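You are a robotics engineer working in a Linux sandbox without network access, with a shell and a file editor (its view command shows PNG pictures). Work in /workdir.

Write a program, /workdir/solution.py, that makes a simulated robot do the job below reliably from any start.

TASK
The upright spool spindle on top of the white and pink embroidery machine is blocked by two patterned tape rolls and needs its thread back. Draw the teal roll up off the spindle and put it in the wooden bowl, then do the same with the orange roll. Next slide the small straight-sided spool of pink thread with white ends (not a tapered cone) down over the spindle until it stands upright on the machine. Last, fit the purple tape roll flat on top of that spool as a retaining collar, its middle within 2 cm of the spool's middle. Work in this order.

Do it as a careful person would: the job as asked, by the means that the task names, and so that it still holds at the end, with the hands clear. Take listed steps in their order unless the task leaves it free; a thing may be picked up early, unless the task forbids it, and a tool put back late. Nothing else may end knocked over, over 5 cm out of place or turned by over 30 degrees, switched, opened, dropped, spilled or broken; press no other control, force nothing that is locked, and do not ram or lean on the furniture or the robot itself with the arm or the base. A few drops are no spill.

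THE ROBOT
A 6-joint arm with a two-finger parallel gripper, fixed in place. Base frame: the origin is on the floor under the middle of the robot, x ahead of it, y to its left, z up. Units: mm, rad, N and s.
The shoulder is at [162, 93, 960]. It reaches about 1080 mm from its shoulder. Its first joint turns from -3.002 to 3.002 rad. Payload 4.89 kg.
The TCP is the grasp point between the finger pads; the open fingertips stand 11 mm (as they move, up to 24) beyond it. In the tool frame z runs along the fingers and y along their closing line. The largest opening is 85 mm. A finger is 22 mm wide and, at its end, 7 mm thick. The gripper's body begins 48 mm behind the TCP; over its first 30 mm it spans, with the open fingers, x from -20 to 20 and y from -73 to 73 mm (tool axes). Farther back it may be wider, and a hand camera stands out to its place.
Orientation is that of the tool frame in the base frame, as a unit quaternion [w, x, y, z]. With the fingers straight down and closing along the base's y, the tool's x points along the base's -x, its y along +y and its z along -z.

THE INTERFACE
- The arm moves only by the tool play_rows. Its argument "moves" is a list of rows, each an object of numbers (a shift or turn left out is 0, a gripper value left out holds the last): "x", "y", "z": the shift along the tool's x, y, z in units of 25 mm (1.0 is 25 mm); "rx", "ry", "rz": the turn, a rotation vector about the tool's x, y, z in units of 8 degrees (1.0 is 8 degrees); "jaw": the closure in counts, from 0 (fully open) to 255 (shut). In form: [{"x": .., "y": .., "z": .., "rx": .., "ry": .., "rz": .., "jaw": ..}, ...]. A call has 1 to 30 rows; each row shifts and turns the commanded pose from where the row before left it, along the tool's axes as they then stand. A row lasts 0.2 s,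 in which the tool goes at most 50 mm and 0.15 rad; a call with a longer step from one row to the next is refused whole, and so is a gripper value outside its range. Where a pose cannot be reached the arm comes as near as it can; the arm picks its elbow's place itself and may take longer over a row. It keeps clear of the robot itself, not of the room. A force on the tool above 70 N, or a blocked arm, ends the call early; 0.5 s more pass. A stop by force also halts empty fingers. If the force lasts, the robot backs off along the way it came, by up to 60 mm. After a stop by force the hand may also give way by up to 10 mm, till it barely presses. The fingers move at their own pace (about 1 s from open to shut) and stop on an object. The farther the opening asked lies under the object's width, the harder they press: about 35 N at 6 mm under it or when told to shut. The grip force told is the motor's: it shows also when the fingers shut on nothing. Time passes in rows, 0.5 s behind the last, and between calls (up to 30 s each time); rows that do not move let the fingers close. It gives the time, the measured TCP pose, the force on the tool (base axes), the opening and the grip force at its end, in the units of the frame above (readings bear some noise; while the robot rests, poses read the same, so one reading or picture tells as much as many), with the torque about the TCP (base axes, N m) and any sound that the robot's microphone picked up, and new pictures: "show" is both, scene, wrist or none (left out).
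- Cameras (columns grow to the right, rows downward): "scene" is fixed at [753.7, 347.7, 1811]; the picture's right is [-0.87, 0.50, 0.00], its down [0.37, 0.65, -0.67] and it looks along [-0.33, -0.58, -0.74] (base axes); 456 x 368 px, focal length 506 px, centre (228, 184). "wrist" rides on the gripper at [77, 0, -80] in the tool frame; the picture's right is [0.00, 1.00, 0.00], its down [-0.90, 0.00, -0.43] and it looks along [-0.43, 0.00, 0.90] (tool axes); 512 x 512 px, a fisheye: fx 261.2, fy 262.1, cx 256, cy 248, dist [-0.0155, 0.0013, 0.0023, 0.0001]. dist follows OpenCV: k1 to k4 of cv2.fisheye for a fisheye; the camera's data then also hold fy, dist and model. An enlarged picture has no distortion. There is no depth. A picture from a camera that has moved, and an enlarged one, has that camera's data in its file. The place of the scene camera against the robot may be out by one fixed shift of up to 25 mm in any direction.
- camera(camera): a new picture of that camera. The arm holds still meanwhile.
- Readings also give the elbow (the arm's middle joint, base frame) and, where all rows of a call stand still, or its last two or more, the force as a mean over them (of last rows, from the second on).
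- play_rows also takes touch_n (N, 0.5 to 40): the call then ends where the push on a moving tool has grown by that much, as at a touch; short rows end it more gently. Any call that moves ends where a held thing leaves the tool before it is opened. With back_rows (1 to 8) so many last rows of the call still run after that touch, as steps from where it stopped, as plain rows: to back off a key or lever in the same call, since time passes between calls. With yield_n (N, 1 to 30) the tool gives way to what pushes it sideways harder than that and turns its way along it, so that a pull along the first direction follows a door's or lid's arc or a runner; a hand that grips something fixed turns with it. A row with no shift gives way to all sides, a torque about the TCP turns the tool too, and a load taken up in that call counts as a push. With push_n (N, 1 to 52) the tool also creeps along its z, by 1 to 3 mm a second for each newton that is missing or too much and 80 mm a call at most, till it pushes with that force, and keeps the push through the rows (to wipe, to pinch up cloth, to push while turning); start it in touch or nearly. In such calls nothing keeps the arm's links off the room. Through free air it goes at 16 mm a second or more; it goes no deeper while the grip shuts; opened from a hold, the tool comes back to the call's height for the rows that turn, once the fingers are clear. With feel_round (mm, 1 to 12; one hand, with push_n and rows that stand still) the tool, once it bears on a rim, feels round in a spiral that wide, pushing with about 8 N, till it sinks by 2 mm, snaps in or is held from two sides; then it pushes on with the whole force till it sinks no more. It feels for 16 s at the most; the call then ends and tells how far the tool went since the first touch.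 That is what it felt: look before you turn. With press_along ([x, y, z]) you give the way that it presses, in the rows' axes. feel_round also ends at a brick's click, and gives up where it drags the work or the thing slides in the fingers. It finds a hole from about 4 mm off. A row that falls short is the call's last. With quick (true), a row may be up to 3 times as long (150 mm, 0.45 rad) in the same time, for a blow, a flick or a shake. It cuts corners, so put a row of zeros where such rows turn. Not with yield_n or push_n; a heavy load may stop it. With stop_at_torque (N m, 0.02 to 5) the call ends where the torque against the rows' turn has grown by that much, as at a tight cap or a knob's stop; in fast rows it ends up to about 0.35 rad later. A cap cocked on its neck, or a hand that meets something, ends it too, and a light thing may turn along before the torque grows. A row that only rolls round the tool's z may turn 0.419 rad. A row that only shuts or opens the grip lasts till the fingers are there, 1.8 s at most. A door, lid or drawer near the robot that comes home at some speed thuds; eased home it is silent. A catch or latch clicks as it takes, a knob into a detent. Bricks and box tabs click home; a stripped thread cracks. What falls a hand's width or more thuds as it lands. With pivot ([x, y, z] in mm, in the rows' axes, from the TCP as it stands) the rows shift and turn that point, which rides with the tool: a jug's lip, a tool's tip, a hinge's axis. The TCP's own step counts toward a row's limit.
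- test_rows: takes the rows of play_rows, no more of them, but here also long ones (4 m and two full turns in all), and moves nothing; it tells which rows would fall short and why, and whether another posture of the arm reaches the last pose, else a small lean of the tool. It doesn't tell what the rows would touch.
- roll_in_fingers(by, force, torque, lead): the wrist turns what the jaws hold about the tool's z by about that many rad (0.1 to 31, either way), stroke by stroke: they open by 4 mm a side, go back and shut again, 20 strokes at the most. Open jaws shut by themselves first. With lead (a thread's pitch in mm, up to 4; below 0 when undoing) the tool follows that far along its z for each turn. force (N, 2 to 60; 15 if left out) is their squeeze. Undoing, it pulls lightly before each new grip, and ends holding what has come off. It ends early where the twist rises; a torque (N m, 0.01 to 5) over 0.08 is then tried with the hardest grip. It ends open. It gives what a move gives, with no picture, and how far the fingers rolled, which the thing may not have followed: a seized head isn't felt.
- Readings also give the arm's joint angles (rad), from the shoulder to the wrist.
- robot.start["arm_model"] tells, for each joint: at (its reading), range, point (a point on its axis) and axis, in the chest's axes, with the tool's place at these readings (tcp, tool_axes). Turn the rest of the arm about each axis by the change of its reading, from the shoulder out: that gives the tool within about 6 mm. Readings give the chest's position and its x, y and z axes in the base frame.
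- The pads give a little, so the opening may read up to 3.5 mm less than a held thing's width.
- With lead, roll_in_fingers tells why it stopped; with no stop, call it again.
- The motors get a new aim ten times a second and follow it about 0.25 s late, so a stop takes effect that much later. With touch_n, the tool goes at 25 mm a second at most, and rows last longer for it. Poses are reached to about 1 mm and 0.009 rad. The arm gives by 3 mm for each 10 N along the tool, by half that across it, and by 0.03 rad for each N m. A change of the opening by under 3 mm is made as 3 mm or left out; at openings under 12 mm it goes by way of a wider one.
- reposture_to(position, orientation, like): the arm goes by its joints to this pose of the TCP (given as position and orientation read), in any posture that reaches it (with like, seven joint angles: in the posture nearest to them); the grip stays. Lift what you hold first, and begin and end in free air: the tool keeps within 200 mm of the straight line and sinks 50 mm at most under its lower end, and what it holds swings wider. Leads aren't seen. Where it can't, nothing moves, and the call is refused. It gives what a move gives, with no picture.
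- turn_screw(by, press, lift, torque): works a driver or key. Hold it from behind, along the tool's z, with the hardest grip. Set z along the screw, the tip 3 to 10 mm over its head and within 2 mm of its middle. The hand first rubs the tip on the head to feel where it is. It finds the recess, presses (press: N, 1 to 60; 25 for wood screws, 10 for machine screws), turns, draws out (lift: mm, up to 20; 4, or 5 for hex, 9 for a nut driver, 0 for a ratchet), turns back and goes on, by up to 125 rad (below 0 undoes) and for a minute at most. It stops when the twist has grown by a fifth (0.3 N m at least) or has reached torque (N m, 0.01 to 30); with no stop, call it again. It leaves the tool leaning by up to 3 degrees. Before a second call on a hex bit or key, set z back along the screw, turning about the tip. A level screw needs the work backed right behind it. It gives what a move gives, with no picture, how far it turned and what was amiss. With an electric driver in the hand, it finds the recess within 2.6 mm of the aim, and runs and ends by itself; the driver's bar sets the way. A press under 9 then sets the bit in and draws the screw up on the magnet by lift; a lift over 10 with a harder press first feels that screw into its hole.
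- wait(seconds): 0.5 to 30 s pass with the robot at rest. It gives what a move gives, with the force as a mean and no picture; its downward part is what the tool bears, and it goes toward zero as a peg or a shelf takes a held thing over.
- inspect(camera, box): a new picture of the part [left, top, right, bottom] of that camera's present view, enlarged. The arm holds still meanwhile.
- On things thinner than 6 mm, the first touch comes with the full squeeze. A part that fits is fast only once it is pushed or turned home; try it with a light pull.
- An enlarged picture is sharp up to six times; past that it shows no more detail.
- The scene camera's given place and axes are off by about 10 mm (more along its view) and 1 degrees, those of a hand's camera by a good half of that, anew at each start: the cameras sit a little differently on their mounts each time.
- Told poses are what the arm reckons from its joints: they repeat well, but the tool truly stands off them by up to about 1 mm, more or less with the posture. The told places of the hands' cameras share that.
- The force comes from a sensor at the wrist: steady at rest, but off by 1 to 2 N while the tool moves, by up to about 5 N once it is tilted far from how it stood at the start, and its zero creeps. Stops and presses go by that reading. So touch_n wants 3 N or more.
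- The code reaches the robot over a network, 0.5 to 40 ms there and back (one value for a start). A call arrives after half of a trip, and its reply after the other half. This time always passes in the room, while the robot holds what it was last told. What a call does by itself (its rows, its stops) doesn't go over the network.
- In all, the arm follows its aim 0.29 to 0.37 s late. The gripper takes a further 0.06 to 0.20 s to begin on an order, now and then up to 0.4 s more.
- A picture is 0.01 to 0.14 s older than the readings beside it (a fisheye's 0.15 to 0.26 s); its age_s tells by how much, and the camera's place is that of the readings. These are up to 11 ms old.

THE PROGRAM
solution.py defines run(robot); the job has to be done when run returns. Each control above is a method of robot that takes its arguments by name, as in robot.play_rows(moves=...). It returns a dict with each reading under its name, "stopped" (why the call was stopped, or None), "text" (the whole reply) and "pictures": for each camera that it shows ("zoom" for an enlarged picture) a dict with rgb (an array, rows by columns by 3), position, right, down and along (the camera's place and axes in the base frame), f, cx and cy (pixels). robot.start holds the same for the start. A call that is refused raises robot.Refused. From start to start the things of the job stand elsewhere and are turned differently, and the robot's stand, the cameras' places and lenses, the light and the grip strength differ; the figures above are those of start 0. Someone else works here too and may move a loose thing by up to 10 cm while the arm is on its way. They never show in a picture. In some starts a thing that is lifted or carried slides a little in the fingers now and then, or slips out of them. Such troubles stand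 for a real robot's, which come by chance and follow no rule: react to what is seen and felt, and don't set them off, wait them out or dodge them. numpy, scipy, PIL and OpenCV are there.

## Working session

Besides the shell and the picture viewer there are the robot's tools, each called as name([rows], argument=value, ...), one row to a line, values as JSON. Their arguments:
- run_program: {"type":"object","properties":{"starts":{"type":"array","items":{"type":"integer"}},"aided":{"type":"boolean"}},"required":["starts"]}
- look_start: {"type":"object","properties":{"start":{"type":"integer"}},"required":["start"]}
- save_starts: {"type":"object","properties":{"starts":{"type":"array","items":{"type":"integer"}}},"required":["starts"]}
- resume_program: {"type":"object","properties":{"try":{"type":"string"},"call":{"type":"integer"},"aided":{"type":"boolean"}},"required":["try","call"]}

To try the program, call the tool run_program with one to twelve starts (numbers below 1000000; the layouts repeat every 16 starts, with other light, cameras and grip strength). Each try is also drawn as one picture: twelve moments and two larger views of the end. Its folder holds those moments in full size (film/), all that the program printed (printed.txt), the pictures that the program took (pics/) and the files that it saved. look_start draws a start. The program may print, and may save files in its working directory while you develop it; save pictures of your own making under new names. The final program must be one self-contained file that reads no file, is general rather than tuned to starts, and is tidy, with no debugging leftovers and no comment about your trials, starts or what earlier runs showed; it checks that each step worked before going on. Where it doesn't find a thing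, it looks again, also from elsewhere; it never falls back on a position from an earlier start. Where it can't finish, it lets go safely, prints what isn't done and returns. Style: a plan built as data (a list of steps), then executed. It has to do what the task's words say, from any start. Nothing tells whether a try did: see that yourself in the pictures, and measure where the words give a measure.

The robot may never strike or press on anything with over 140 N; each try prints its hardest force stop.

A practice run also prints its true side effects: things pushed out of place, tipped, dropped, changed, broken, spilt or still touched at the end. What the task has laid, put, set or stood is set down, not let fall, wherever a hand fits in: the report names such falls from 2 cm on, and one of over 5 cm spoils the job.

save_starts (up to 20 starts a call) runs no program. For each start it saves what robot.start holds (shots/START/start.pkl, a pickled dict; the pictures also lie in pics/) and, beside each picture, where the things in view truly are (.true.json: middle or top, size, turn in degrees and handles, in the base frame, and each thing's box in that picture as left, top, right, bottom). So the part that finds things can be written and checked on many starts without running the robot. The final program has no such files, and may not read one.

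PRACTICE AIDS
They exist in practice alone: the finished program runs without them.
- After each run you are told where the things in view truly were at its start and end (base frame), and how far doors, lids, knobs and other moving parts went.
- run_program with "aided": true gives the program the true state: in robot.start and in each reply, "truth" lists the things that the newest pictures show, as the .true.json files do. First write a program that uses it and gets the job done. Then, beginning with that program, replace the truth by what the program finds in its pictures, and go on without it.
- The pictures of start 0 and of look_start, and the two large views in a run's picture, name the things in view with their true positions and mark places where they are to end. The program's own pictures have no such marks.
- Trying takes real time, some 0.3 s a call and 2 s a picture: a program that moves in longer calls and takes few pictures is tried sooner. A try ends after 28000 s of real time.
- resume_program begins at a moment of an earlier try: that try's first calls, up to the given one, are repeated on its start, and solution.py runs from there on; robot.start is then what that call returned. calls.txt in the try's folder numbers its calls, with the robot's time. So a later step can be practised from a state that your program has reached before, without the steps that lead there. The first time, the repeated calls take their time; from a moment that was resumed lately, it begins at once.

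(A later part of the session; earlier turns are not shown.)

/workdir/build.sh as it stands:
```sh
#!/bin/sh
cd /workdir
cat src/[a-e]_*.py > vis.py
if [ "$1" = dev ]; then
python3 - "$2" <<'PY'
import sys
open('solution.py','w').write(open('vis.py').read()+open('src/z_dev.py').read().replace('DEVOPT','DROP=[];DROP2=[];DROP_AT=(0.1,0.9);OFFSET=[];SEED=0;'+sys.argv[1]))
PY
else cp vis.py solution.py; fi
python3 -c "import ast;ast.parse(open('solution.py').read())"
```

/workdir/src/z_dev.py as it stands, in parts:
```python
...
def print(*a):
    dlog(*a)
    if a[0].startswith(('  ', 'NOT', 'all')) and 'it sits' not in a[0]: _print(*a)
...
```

```bash
cd /workdir && ./build.sh && wc -l solution.py && grep -n -i -E "dev|truth|open\(|start [0-9]|trial|debug" solution.py | grep -v "robot.start" | head; awk 'length>120{print FNR": "length}' solution.py; python3 - <<'E'
import ast,re
src=open('solution.py').read(); t=ast.parse(src)
names=[n.name for n in ast.walk(t) if isinstance(n,(ast.FunctionDef,ast.ClassDef))]+[x.id for n in t.body if isinstance(n,ast.Assign) for tg in n.targets for x in ast.walk(tg) if isinstance(x,ast.Name)]
print('unused:',[n for n in set(names) if len(re.findall(r'\b'+n+r'\b',src))<2])
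E
sed -n '/    def candidates/,/    def look_at_held/p;/    def choose_grasp/,/    def pick_upright/p;/    def choose_bowl_pose/,/    def choose_bench_pose/p;/    def put_in_bowl/,/    def measure_spindle/p' solution.py
```

```text
1319 solution.py
unused: ['run']
    def candidates(self, view, thing):
        """Places where patches of colour suggest that the thing lies, the likeliest first."""
        room, found = self.room, []
        for rank, colour in enumerate(thing.cues):
            for pixel, area in view.blobs(colour)[:20]:
                points = view.eye + np.arange(60, 800, 3.0)[:, None] * view.ray(pixel)
                landed = room.distances(points, thing).min(0) < 5 + thing.height / 3
                place = points[landed.argmax()]
                size = area / (view.pixels_per_mm(place) * thing.radius) ** 2 / np.pi
                if landed.any() and 0.12 < size < 2.5 and room.within_range(place):
                    found.append((abs(np.log(size)) + 0.5 * rank, place))
        return [place for _, place in sorted(found, key=lambda entry: entry[0])]

    def spot(self, view, thing):
        """The fit of a thing that can be made out from where the hand is, or None."""
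        if thing in (BOWL, WINDER):
            return self.spot_bowl(view) if thing is BOWL else self.spot_winder(view)
        fits = (self.eye.identify(thing, place) for place in self.candidates(view, thing)[:4])
        return next((fit for fit in fits if fit is not None and self.room.within_range(fit.middle)), None)

    def find(self, *things):
        """Looks over the bench, from one place after another, until all the things are found."""
        seen, looks = self.room.seen, poses_from(self.room.foot, BENCH_LOOKS)
        for pose in looks[self.first_look:] + looks[:self.first_look]:
            missing = [thing for thing in things if thing not in seen]
            if missing and self.room.gaps(pose, self.spheres()).min() > 8:
                self.travel(pose)
                view = self.eye.picture()
                fits = {thing: self.spot(view, thing) for thing in missing}
                seen.update({thing: fit for thing, fit in fits.items() if fit is not None})
        if any(thing not in seen for thing in things):
            raise Trouble("cannot find the " + " or the ".join(thing.name for thing in things if thing not in seen))

    def glance(self, view, but):
        """Takes note of things on the bench that have been moved, so that the hand keeps clear of them."""
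        seen = self.room.seen
        if but is not BOWL and BOWL in seen:
            seen[BOWL] = self.spot_bowl(view) or seen[BOWL]
        for thing in (SPOOL, PURPLE):
            if thing is but or thing not in seen or seen[thing].middle[2] > self.room.bench + 100:
                continue
            shifts = [(level_distance(place, seen[thing].middle), place) for place in self.candidates(view, thing)]
            if all(shift > 20 for shift, _ in shifts):
                fits = (self.eye.identify(thing, place) for shift, place in shifts if shift < 130)
                seen[thing] = next((fit for fit in fits if fit is not None and fit.quality > 0.8), seen[thing])

    def visit(self, thing, choose):
        """Hovers over a thing until it is seen to be there; returns the pose that choose() gives for it."""
        seen = self.room.seen
        self.find(thing)
        for _ in range(5):
            self.travel(backed_off(choose(), HOVER))
            if self.held is not None:
                self.look_at_held()
            view, expected = self.eye.picture(), seen[thing]
            if self.arm.pose.place[2] < self.room.foot[2]:
                self.glance(view, but=thing)
            fit = self.spot_bowl(view) if thing is BOWL else self.eye.examine(thing, expected)
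            if fit is None:
                print(f"  the {thing.name} does not show where it was")
                del seen[thing]
                self.find(thing)
            else:
                seen[thing] = fit
            if length(seen[thing].middle - expected.middle) < 10:
                goal = choose()
                self.travel(backed_off(goal, HOVER))
                return goal
        raise Trouble(f"cannot get a steady view of the {thing.name}")

    def look_at_held(self):
    def choose_grasp(self, thing, opening):
        """A pose with the fingers on either side of the thing, as near as may be along its axis."""
        fit, width = self.room.seen[thing], 2 * thing.radius
        axis = fit.axis * np.sign(fit.axis[2] + 1e-9)
        heading, tilt = np.degrees(np.arctan2(axis[1], axis[0])), tilt_of(axis)
        ends = [(0, 0)] if tilt < 8 else [(heading, tilt)] if tilt < 60 else [(heading, tilt), (heading, tilt - 180)]
        deepest = thing.height / 2 - (7 if thing is SPOOL else 3)
        yaw, lean, shy = grid(np.arange(-180, 180, 10), span(90, 10), np.arange(4) * (4 if thing is SPOOL else 2)).T
        frames = Rotation.from_euler("ZY", ends, degrees=True).as_matrix()
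        axes = np.vstack([frame @ hand_axes(yaw, lean) for frame in frames])
        lean, shy = np.tile(np.abs(lean), len(ends)), np.tile(shy, len(ends))
        places = fit.middle + (deepest - shy - fingertip_reach(width))[:, None] * axes[..., 2]
        awkward = np.degrees(turn_angle(Pose(places, axes), Pose(places, hand_axes())))
        costs = 1.5 * lean + 0.05 * awkward + 0.04 * np.maximum(tilt_of(axes[..., 2]) - 35, 0) ** 2
        costs += shy * (2 if thing is SPOOL else 10)
        usable = (axes[:, 2, 2] < -0.45) & (lean <= tilt + 31) & ((awkward < 100) | (tilt > 8))
        return self.room.cheapest(Pose(places[usable], axes[usable]), costs[usable], (width, opening), thing)

    def pick(self, thing):
        """Grips the thing and lifts it; if it is on the spindle, it is drawn straight up."""
        if self.held is thing:
            return
        width = 2 * thing.radius
        opening = width + 15
        self.come_out()
        self.arm.open_to(opening)
        try:
            grasp = self.visit(thing, lambda: self.choose_grasp(thing, opening))
        except NoRoom:
            self.first_look = (self.first_look + 1) % len(BENCH_LOOKS)
            del self.room.seen[thing]
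            raise
        expected = self.room.seen[thing]
        self.way_out = self.arm.pose
        if self.creep(grasp, force=5.0) > 5:
            self.room.barred.append(grasp)
            raise Trouble(f"the fingers met something on their way to the {thing.name}")
        fit = self.eye.examine(thing, expected, search=8.0, depth=6.0)
        if fit is None or level_distance(fit.middle, expected.middle) > 6:
            raise Trouble(f"the {thing.name} is not between the fingers")
        self.arm.open_to(0)
        if not 0.8 * width < self.arm.opening < width + 4:
            self.arm.open_to(opening)
            self.room.barred.append(grasp)
            raise Trouble(f"the fingers did not close on the {thing.name}")
        self.held = thing
        self.take_grip(fit)
        self.grip.middle[1] = 0
        del self.room.seen[thing]
        if level_distance(fit.middle, self.room.foot) < 25:
            self.way_out = shifted(grasp, HOVER * UP)
        self.come_out()
        self.look_at_held()

    def pick_upright(self, thing):
    def choose_bowl_pose(self):
        """A pose with the held roll on the bowl's floor, or on the roll that lies there, leaning only as needed."""
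        floor = self.room.bench + BOWL_FLOOR + (TEAL.height if self.held is ORANGE else 0)
        yaw, lean, side, gap = grid(span(90, 15), span(52, 4), [0, -8, 8], [0, 5, 10, 18]).T
        floors = np.append(self.room.seen[BOWL].middle[:2], floor) + gap[:, None] * UP
        poses, tilts = self.resting_poses(floors, hand_axes(yaw, lean, side))
        costs = 0.05 * np.abs(yaw) + 0.6 * tilts + 0.3 * np.abs(side) + 4 * gap + 10 * np.maximum(np.abs(lean) - 36, 0)
        return self.room.cheapest(poses, costs, (2 * self.held.radius + 7,))

    def choose_bench_pose(self):
    def put_in_bowl(self, roll):
        seen = self.room.seen
        if self.held is None:
            self.find(roll, BOWL)
            if self.room.in_bowl(seen[roll].middle):
                print(f"  the {roll.name} already lies in the bowl")
                del seen[roll]
                return
        self.pick(roll)
        self.touch_down(self.visit(BOWL, self.choose_bowl_pose))
        seen[BOWL] = self.spot_bowl(self.eye.picture()) or seen[BOWL]
        self.check_hold()
        if level_distance(self.held_fit().middle, seen[BOWL].middle) > 20:
            raise Trouble("the bowl has been moved")
        self.release(spread=7)
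        view = self.eye.picture()
        seen[BOWL] = self.spot_bowl(view) or seen[BOWL]
        del seen[roll]
        if area_in_bowl(view, roll, seen[BOWL]) < 60:
            raise Trouble(f"cannot see the {roll.name} in the bowl")

    def measure_spindle(self):
```

```bash
cd /workdir && ./build.sh && wc -l solution.py && python -c "import ast;ast.parse(open('solution.py').read())" && cat solution.py | sed -n 1,420p
```

```text
1319 solution.py
"""Clears an embroidery machine's spool spindle, threads it and fits a collar.

Everything is measured with the hand's camera, whose mounting is calibrated
first. Lengths are in mm and, unless said otherwise, in the robot's base frame.
"""
import heapq
from collections import namedtuple

import cv2
import numpy as np
from scipy.optimize import least_squares
from scipy.spatial.transform import Rotation

UP = np.array([0.0, 0.0, 1.0])
LEVEL = np.eye(3)[:2]

# Hue (degrees), saturation and value, each from and to.
Colour = namedtuple("Colour", "hue saturation value")
PINK = Colour((315, 358), (0.4, 1), (0.2, 1))
RED = Colour((345, 18), (0.5, 1), (0.3, 1))
WHITE = Colour((0, 360), (0, 0.18), (0.55, 1))
PALE = Colour((0, 360), (0, 0.25), (0.2, 1))
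WOOD = Colour((15, 60), (0.12, 0.7), (0.25, 1))

# A round thing is picked out by the colours in cues, and measured by its rims,
# by the radius of its flank and by coloured patches. Rims and patches are circles:
# (radius, height over the middle, side). Side 1 shows only where it faces the
# camera, side -1 where it faces away, side 0 all round.
Thing = namedtuple("Thing", "name radius height cues rims flank patches", defaults=[(), (), 0.0, ()])


def tape_roll(name, colour):
    return Thing(name, 25.0, 15.0, (colour,), ((15.8, 7.5, 0), (24.4, 7.5, -1), (24.7, -7.1, 1)), 24.7,
                 (((20.0, 7.5, 0), colour), ((24.6, 0, 1), colour)))


TEAL = tape_roll("teal roll", Colour((160, 205), (0.3, 1), (0.15, 1)))
ORANGE = tape_roll("orange roll", Colour((14, 29), (0.42, 1), (0.33, 1)))
PURPLE = tape_roll("purple roll", Colour((235, 305), (0.25, 1), (0.12, 1)))
SPOOL = Thing("pink spool", 16.5, 46.0, (PINK, WHITE),
              ((4.9, 23, 0), (16.1, 23, -1), (16.1, 21.1, 1), (15.7, -21.1, 1), (16.1, -23, 1)), 15.7,
              (((10.5, 23, 0), PALE), ((15.7, 12, 1), PINK), ((15.7, -6, 1), PINK)))
SPINDLE = Thing("spindle", 3.0, 55.0, flank=3.0)
# The place of these two is the middle of the bowl's rim and of the winder's disc.
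BOWL = Thing("wooden bowl", 63.2, 49.0)
WINDER = Thing("yarn winder", 55.0, 57.0, (RED,), ((55.0, 0, 0),), 0.0, (((44.0, 0, 0), RED),))

MACHINE_HEIGHT = 275.0
BOWL_FLOOR = 5.0


class Trouble(Exception):
    """A step did not work out; it may be tried again."""


class NoRoom(Trouble):
    """The hand does not fit where it would have to go."""


def length(vectors):
    return np.linalg.norm(vectors, axis=-1)


def unit(vectors):
    return vectors / (length(vectors)[..., None] + 1e-12)


def level_distance(a, b):
    return length((a - b)[..., :2])


def turn(rotation_vector):
    return Rotation.from_rotvec(rotation_vector).as_matrix()


def tilt_of(axis):
    """The angle in degrees by which an axis, taken either way round, is off upright."""
    return np.degrees(np.arccos(np.minimum(np.abs(axis[..., 2]), 1)))


def grid(*ranges):
    """All combinations of the given values, one in each row."""
    return np.stack(np.meshgrid(*ranges, indexing="ij"), -1).reshape(-1, len(ranges)).astype(float)


def span(half, step):
    count = int(round(half / step))
    return np.arange(-count, count + 1) * float(step)


def circle(count):
    """Points evenly spaced round the unit circle."""
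    angles = np.linspace(0, 2 * np.pi, count, endpoint=False)
    return np.stack([np.cos(angles), np.sin(angles)], 1)


def round_about(axes, count):
    """For each axis, directions evenly spaced round it."""
    first = unit(np.cross(axes, [0.6, 0.5, 0.62]))[:, None]
    return circle(count)[:, :1] * first + circle(count)[:, 1:] * np.cross(axes[:, None], first)


def hemisphere(count):
    """Directions evenly spread over the upper half of a sphere."""
    heights, angles = np.linspace(0, 1, count), np.arange(count) * np.pi * (3 - np.sqrt(5))
    radii = np.sqrt(1 - heights ** 2)
    return np.stack([radii * np.cos(angles), radii * np.sin(angles), heights], 1)


# --------------------------------------------------------------------- vision

Fit = namedtuple("Fit", "middle axis quality", defaults=[UP, 1.0])


class Camera:
    """The hand's camera in one pose, with the error of its mounting taken out."""

    def __init__(self, picture, mounting):
        self.focal = np.array([picture["f"], picture.get("fy", picture["f"])], float)
        self.middle = np.array([picture["cx"], picture["cy"]], float)
        self.fisheye = picture["dist"] if picture.get("model") == "fisheye" else None
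        self.told_eye = np.array(picture["position"], float)
        self.told_axes = np.stack([picture["right"], picture["down"], picture["along"]], 1)
        self.eye, self.axes = self.mounted(mounting)

    def mounted(self, mounting):
        """The camera's place and axes, given its shift and turn on the mount."""
        return self.told_eye + self.told_axes @ mounting[:3], self.told_axes @ turn(mounting[3:])

    def stretch(self, angle):
        return 1 + sum(k * angle ** (2 * i + 2) for i, k in enumerate(self.fisheye))

    def project(self, points):
        local = (points - self.eye) @ self.axes
        if self.fisheye is None:
            flat = local[..., :2] / np.maximum(local[..., 2:], 1e-3)
        else:
            angle = np.arctan2(length(local[..., :2])[..., None], local[..., 2:])
            flat = unit(local[..., :2]) * angle * self.stretch(angle)
        return self.middle + self.focal * flat

    def ray(self, pixel):
        flat = (np.asarray(pixel) - self.middle) / self.focal
        if self.fisheye is None:
            return self.axes @ unit(np.append(flat, 1.0))
        angle = length(flat)
        for _ in range(5):
            angle = length(flat) / self.stretch(angle)
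        return self.axes @ np.append(unit(flat) * np.sin(angle), np.cos(angle))

    def at_height(self, pixel, height):
        ray = self.ray(pixel)
        return self.eye + ray * (height - self.eye[2]) / min(ray[2], -1e-3)

    def pixels_per_mm(self, point):
        return self.focal[0] / length(point - self.eye)


class View(Camera):
    """A picture with evened-out colours and exposure, and the camera that took it."""

    def __init__(self, picture, mounting, gains):
        super().__init__(picture, mounting)
        balanced = picture["rgb"] * gains
        self.rgb = np.clip(0.9 * balanced / (np.percentile(balanced.max(2), 97) + 1), 0, 1).astype(np.float32)
        self.lab = cv2.cvtColor(self.rgb, cv2.COLOR_RGB2Lab)
        self.hsv = cv2.cvtColor(cv2.GaussianBlur(self.rgb, (0, 0), 0.7), cv2.COLOR_RGB2HSV)

    def white_gains(self):
        """The gains that make the bright, pale parts of the picture neutral."""
        pixels = self.rgb.reshape(-1, 3)
        low, high = pixels.min(1), pixels.max(1)
        pale = pixels[(low > 0.45) & (high < 0.98) & (low > 0.68 * high)]
        white = np.median(pale, 0) if len(pale) > 2000 else np.ones(3)
        return white.mean() / white

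    def mask(self, colour):
        hue, saturation, value = cv2.split(self.hsv)
        first, last = colour.hue
        inside = (hue - first) % 360 <= (last - first if last > first else last - first + 360)
        for values, (low, high) in ((saturation, colour.saturation), (value, colour.value)):
            inside &= (low <= values) & (values <= high)
        return inside.astype(np.uint8)

    def blobs(self, colour, least_area=20):
        """(middle, area) of the patches of a colour in pixels, the largest first."""
        mask = cv2.morphologyEx(self.mask(colour), cv2.MORPH_CLOSE, np.ones((7, 7), np.uint8))
        outlines, _ = cv2.findContours(mask, cv2.RETR_EXTERNAL, cv2.CHAIN_APPROX_SIMPLE)
        moments = [cv2.moments(cv2.convexHull(outline)) for outline in outlines]
        found = [(np.array([m["m10"], m["m01"]]) / m["m00"], m["m00"]) for m in moments if m["m00"] >= least_area]
        return sorted(found, key=lambda blob: -blob[1])

    def edges(self, blur):
        """The colour structure tensor (xx, xy, yy), scaled to the height of a step."""
        smooth = cv2.GaussianBlur(self.lab, (0, 0), blur) * (2.5 * blur)
        dy, dx = np.gradient(smooth, axis=(0, 1))
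        tensor = np.stack([(dx * dx).sum(-1), (dx * dy).sum(-1), (dy * dy).sum(-1)], -1)
        tensor[[0, -1]] = tensor[:, [0, -1]] = 0
        return tensor.astype(np.float32)


def sample(image, pixels):
    """The image's values at any array of pixel places; zero outside of it."""
    flat = pixels.reshape(-1, 2).astype(np.float32)
    table = np.pad(flat, ((0, -len(flat) % 512), (0, 0))).reshape(-1, 512, 2)
    values = cv2.remap(image, table, None, cv2.INTER_LINEAR)
    return values.reshape(-1, *image.shape[2:])[:len(flat)].reshape(pixels.shape[:-1] + image.shape[2:])


def edge_strength(tensor, pixels, normals):
    """How much more the colour changes across the given outline than along it."""
    xx, xy, yy = np.moveaxis(sample(tensor, pixels), -1, 0)
    nx, ny = normals[..., 0], normals[..., 1]
    across = np.maximum(xx * nx * nx + 2 * xy * nx * ny + yy * ny * ny, 0)
    return np.sqrt(across) - np.sqrt(np.maximum(xx + yy - across, 0))


def edge_score(strength):
    return strength / (np.abs(strength) + 6.0)


def normals_of(tangents):
    return unit(tangents)[..., ::-1] * [1, -1]


def circle_outline(view, ring, middles, axes, count):
    """Pixels, normals and visibility of one of a thing's circles, for each of the given poses."""
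    radius, height, side = ring
    centres, outward = middles + height * axes, round_about(axes, count)
    points = centres[:, None] + radius * outward
    pixels = view.project(points)
    facing = ((view.eye - points) * outward).sum(-1) > 0
    end_shows = np.broadcast_to((unit(view.eye - centres) * axes).sum(-1, keepdims=True) > 0.1, facing.shape)
    shown = {1: facing, -1: facing != end_shows, 0: end_shows}[side]
    return pixels, normals_of(np.roll(pixels, -1, 1) - np.roll(pixels, 1, 1)), shown


def flank_outline(view, thing, side, middles, axes, count):
    """The same for the thing's left or right flank; it counts as shown when seen from the side."""
    across = np.cross(axes, view.eye - middles)
    share = np.minimum(thing.flank / (length(across) + 1e-6), 1)[:, None]
    offsets = thing.flank * (share * unit(np.cross(across, axes)) + side * np.sqrt(1 - share ** 2) * unit(across))
    heights = np.linspace(-0.4, 0.4, count)[:, None] * thing.height
    pixels = view.project((middles + offsets)[:, None] + heights * axes[:, None])
    shown = length(across) > 0.87 * length(view.eye - middles)
    normals = np.broadcast_to(normals_of(pixels[:, -1:] - pixels[:, :1]), pixels.shape)
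    return pixels, normals, np.broadcast_to(shown[:, None], pixels.shape[:2])


def outline(view, thing, middles, axes, count):
    """Pixels, normals and visibility of all of the thing's edges, with count points on each rim."""
    parts = [circle_outline(view, rim, middles, axes, count) for rim in thing.rims]
    if thing.flank:
        along = max(2, int(count * thing.height / thing.radius / 8))
        parts += [flank_outline(view, thing, side, middles, axes, along) for side in (-1, 1)]
    return [np.concatenate(part, 1) for part in zip(*parts)]


def toward_camera(view, middles, axes):
    """The axes, reversed where they point away from the camera."""
    return axes * np.where(((view.eye - middles) * axes).sum(-1, keepdims=True) < 0, -1, 1)


def colour_share(view, thing, middles, axes):
    """For each pose, how much of what shows of the thing's patches has the right colour."""
    right, total = 0.0, 0.1
    for ring, colour in thing.patches:
        pixels, _, shown = circle_outline(view, ring, middles, toward_camera(view, middles, axes), 16)
        right = right + (sample(view.mask(colour).astype(np.float32), pixels) * shown).sum(1)
        total = total + shown.sum(1)
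    return right / total


def rate_poses(view, thing, middles, axes, step):
    """How well colours and edges suit the thing in each pose; the poses lie a step apart."""
    tensor = view.edges(max(1.0, 0.5 * step * view.pixels_per_mm(middles.mean(0))))
    scores = 0.4 * np.minimum(colour_share(view, thing, middles, axes), 0.7)
    promising = np.argsort(-scores, kind="stable")[:max(6000, (scores > 0.5 * scores.max()).sum())]
    for part in np.array_split(promising, len(promising) // 3000 + 1):
        facing = toward_camera(view, middles[part], axes[part])
        pixels, normals, shown = outline(view, thing, middles[part], facing, 32)
        scores[part] += (edge_score(edge_strength(tensor, pixels, normals)) * shown).sum(1) / (shown.sum(1) + 0.1)
    return scores


def nearest_edges(tensor, pixels, normals, reach):
    """The offset along each normal to the strongest edge in reach, and its strength."""
    offsets = span(reach, 0.25)
    strength = edge_strength(tensor, pixels[:, None] + offsets[:, None] * normals[:, None], normals[:, None])
    best = (strength * (1 - 0.5 * (offsets / reach) ** 2)).argmax(1)
    inside = (best > 0) & (best < len(offsets) - 1)
    return offsets[best], np.maximum(strength[np.arange(len(best)), best], 0) * inside


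def refine_pose(view, thing, guess, step, shifts, tilts):
    """Pulls the outline onto the edges, by shifts along and tilts about the given directions."""
    tensor = view.edges(1.2)
    shifts, tilts = np.reshape(shifts, (-1, 3)), np.reshape(tilts, (-1, 3))
    middle, axis = guess.middle, toward_camera(view, guess.middle, guess.axis)

    def changed(change):
        return middle + change[:len(shifts)] @ shifts, turn(0.03 * change[len(shifts):] @ tilts) @ axis

    def edges_at(pose):
        return [part[0] for part in outline(view, thing, pose[0][None], pose[1][None], 96)]

    for reach in np.geomspace(max(2.5, step * view.pixels_per_mm(middle)), 2.5, 6):
        pixels, normals, shown = edges_at((middle, axis))
        offsets, strength = nearest_edges(tensor, pixels, normals, reach)
        weight = edge_score(strength) * shown

        def misfit(change):
            moved = ((edges_at(changed(change))[0] - pixels) * normals).sum(-1)
            return np.append(weight * (moved - offsets), 0.05 * change)

        start = np.zeros(len(shifts) + len(tilts))
        middle, axis = changed(least_squares(misfit, start, loss="cauchy", f_scale=reach / 4, max_nfev=12).x)
    pixels, normals, shown = edges_at((middle, axis))
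    offsets, strength = nearest_edges(tensor, pixels, normals, 5.0)
    on_edge = shown & (np.abs(offsets) <= 2.0) & (strength > 3.0)
    return Fit(middle, axis if axis @ guess.axis > 0 else -axis, on_edge.sum() / (shown.sum() + 0.1))


def fit_thing(view, thing, middles, axes, step, shifts=np.eye(3), tilts=np.eye(3), tries=3):
    """The pose that suits the picture best, searched from each of the middles with each of the axes."""
    axes = np.reshape(axes, (-1, 3))
    middles, axes = np.repeat(middles, len(axes), 0), np.tile(axes, (len(middles), 1))
    scores = rate_poses(view, thing, middles, axes, step)
    fits = []
    for _ in range(tries):
        best = scores.argmax()
        fits.append(refine_pose(view, thing, Fit(middles[best], axes[best]), step, shifts, tilts))
        scores[(length(middles - middles[best]) < 2.5 * step) & (np.abs(axes @ axes[best]) > 0.98)] = -1
    return best_of(fits)


def best_of(fits):
    return max(fits, key=lambda fit: fit.quality)


def around_sight(view, point, half, depth, step):
    """Places round a point: across the sight line, and nearer or farther along it."""
    sight = unit(point - view.eye)
    directions = np.vstack([round_about(sight[None], 4)[0, :2], sight])
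    return point + grid(span(half, step), span(half, step), span(depth, 6 * step)) @ directions


def recognised(view, thing, fit, least_quality):
    """Whether the fit follows enough edges, and the thing has its colour."""
    return fit.quality > least_quality and colour_share(view, thing, fit.middle[None], fit.axis[None])[0] > 0.3


def fit_bowl(view, middle, half):
    """The bowl whose rim, a thin bright ring on wood, lies within half (x, y) of the middle."""
    margin = int(BOWL.radius) + 8
    xs, ys = (span(int(extent) + margin, 1) for extent in half)
    plan = (middle + grid(xs, ys, [0])).reshape(len(xs), len(ys), 3)
    pixels = view.project(plan)
    smooth = cv2.GaussianBlur(view.rgb[..., 1], (0, 0), max(0.5, 0.6 * view.pixels_per_mm(middle)))
    brightness = np.log(sample(smooth, pixels) + 0.02)
    slope_x, slope_y = np.gradient(brightness)
    wood = cv2.erode(sample(cv2.medianBlur(view.mask(WOOD), 3), pixels), np.ones((5, 5), np.uint8))

    def at_rim(image, x, y, offset):
        radius = BOWL.radius + offset
        shift = np.array([[1, 0, margin + radius * y], [0, 1, margin + radius * x]])
        size = (len(ys) - 2 * margin, len(xs) - 2 * margin)
        return cv2.warpAffine(image, shift, size, flags=cv2.INTER_LINEAR | cv2.WARP_INVERSE_MAP)

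    votes = []
    for x, y in circle(60).tolist():
        across, along = np.abs(slope_x * x + slope_y * y), 2 * np.abs(slope_y * x - slope_x * y)
        edge = (across - along) / (across + along + 0.015)
        rim = at_rim(brightness, x, y, 0)
        vote = sum(at_rim(edge, x, y, 1.35 * side) / 2
                   + np.clip((rim - at_rim(brightness, x, y, 3.2 * side)) / 0.06, -1, 1) / 4 for side in (-1, 1))
        votes.append(vote * at_rim(wood, x, y, 0))
    scores = cv2.GaussianBlur(np.mean(votes, 0), (0, 0), 0.7)
    row, column = np.unravel_index(scores.argmax(), scores.shape)
    return Fit(plan[row + margin, column + margin], UP, scores.max())


def area_in_bowl(view, roll, bowl):
    """How much of the bowl's mouth shows the roll's colour, in square mm."""
    offsets = grid(span(60, 1), span(60, 1), [0])
    pixels = view.project(bowl.middle + offsets[length(offsets) < 60])
    return sample(view.mask(roll.cues[0]), pixels).sum()


def fit_spindle(views, near):
    """The upright spindle near that middle whose flanks best follow edges in all views."""
    for half, step in ((12, 0.5), (1, 0.1)):
        middles = near + grid(span(half, step), span(half, step), [0])
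        scores = []
        for view in views:
            tensor = view.edges(max(1.2, 0.5 * step * view.pixels_per_mm(near)))
            pixels, normals, _ = outline(view, SPINDLE, middles, np.broadcast_to(UP, middles.shape), 10)
            scores.append(edge_score(edge_strength(tensor, pixels, normals)).mean(1))
        scores = np.mean(scores, 0)
        near = middles[scores.argmax()]
    return Fit(near, UP, scores.max())


def calibrate(sightings, height=None):
    """The camera's mounting error and a point's place, from (view, seen place) pairs.

    Returns them with the largest misfit. A known height of the point is kept to.
    """
    in_camera = [(place - view.eye) @ view.axes for view, place in sightings]

    def misfit(unknown):
        mounting, point, depth_scale = unknown[:6], unknown[6:9], unknown[9]
        errors = [mounting[:3] / 30, mounting[3:] / 0.06, [depth_scale / 0.03]]
        errors.append([0 if height is None else 5 * (point[2] - height)])
        for (view, _), seen in zip(sightings, in_camera):
            eye, axes = view.mounted(mounting)
            error = (point - eye) @ axes - seen * (1 + depth_scale)
            errors.append(error - 0.7 * unit(seen) * (error @ unit(seen)))
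        return np.concatenate(errors)
```

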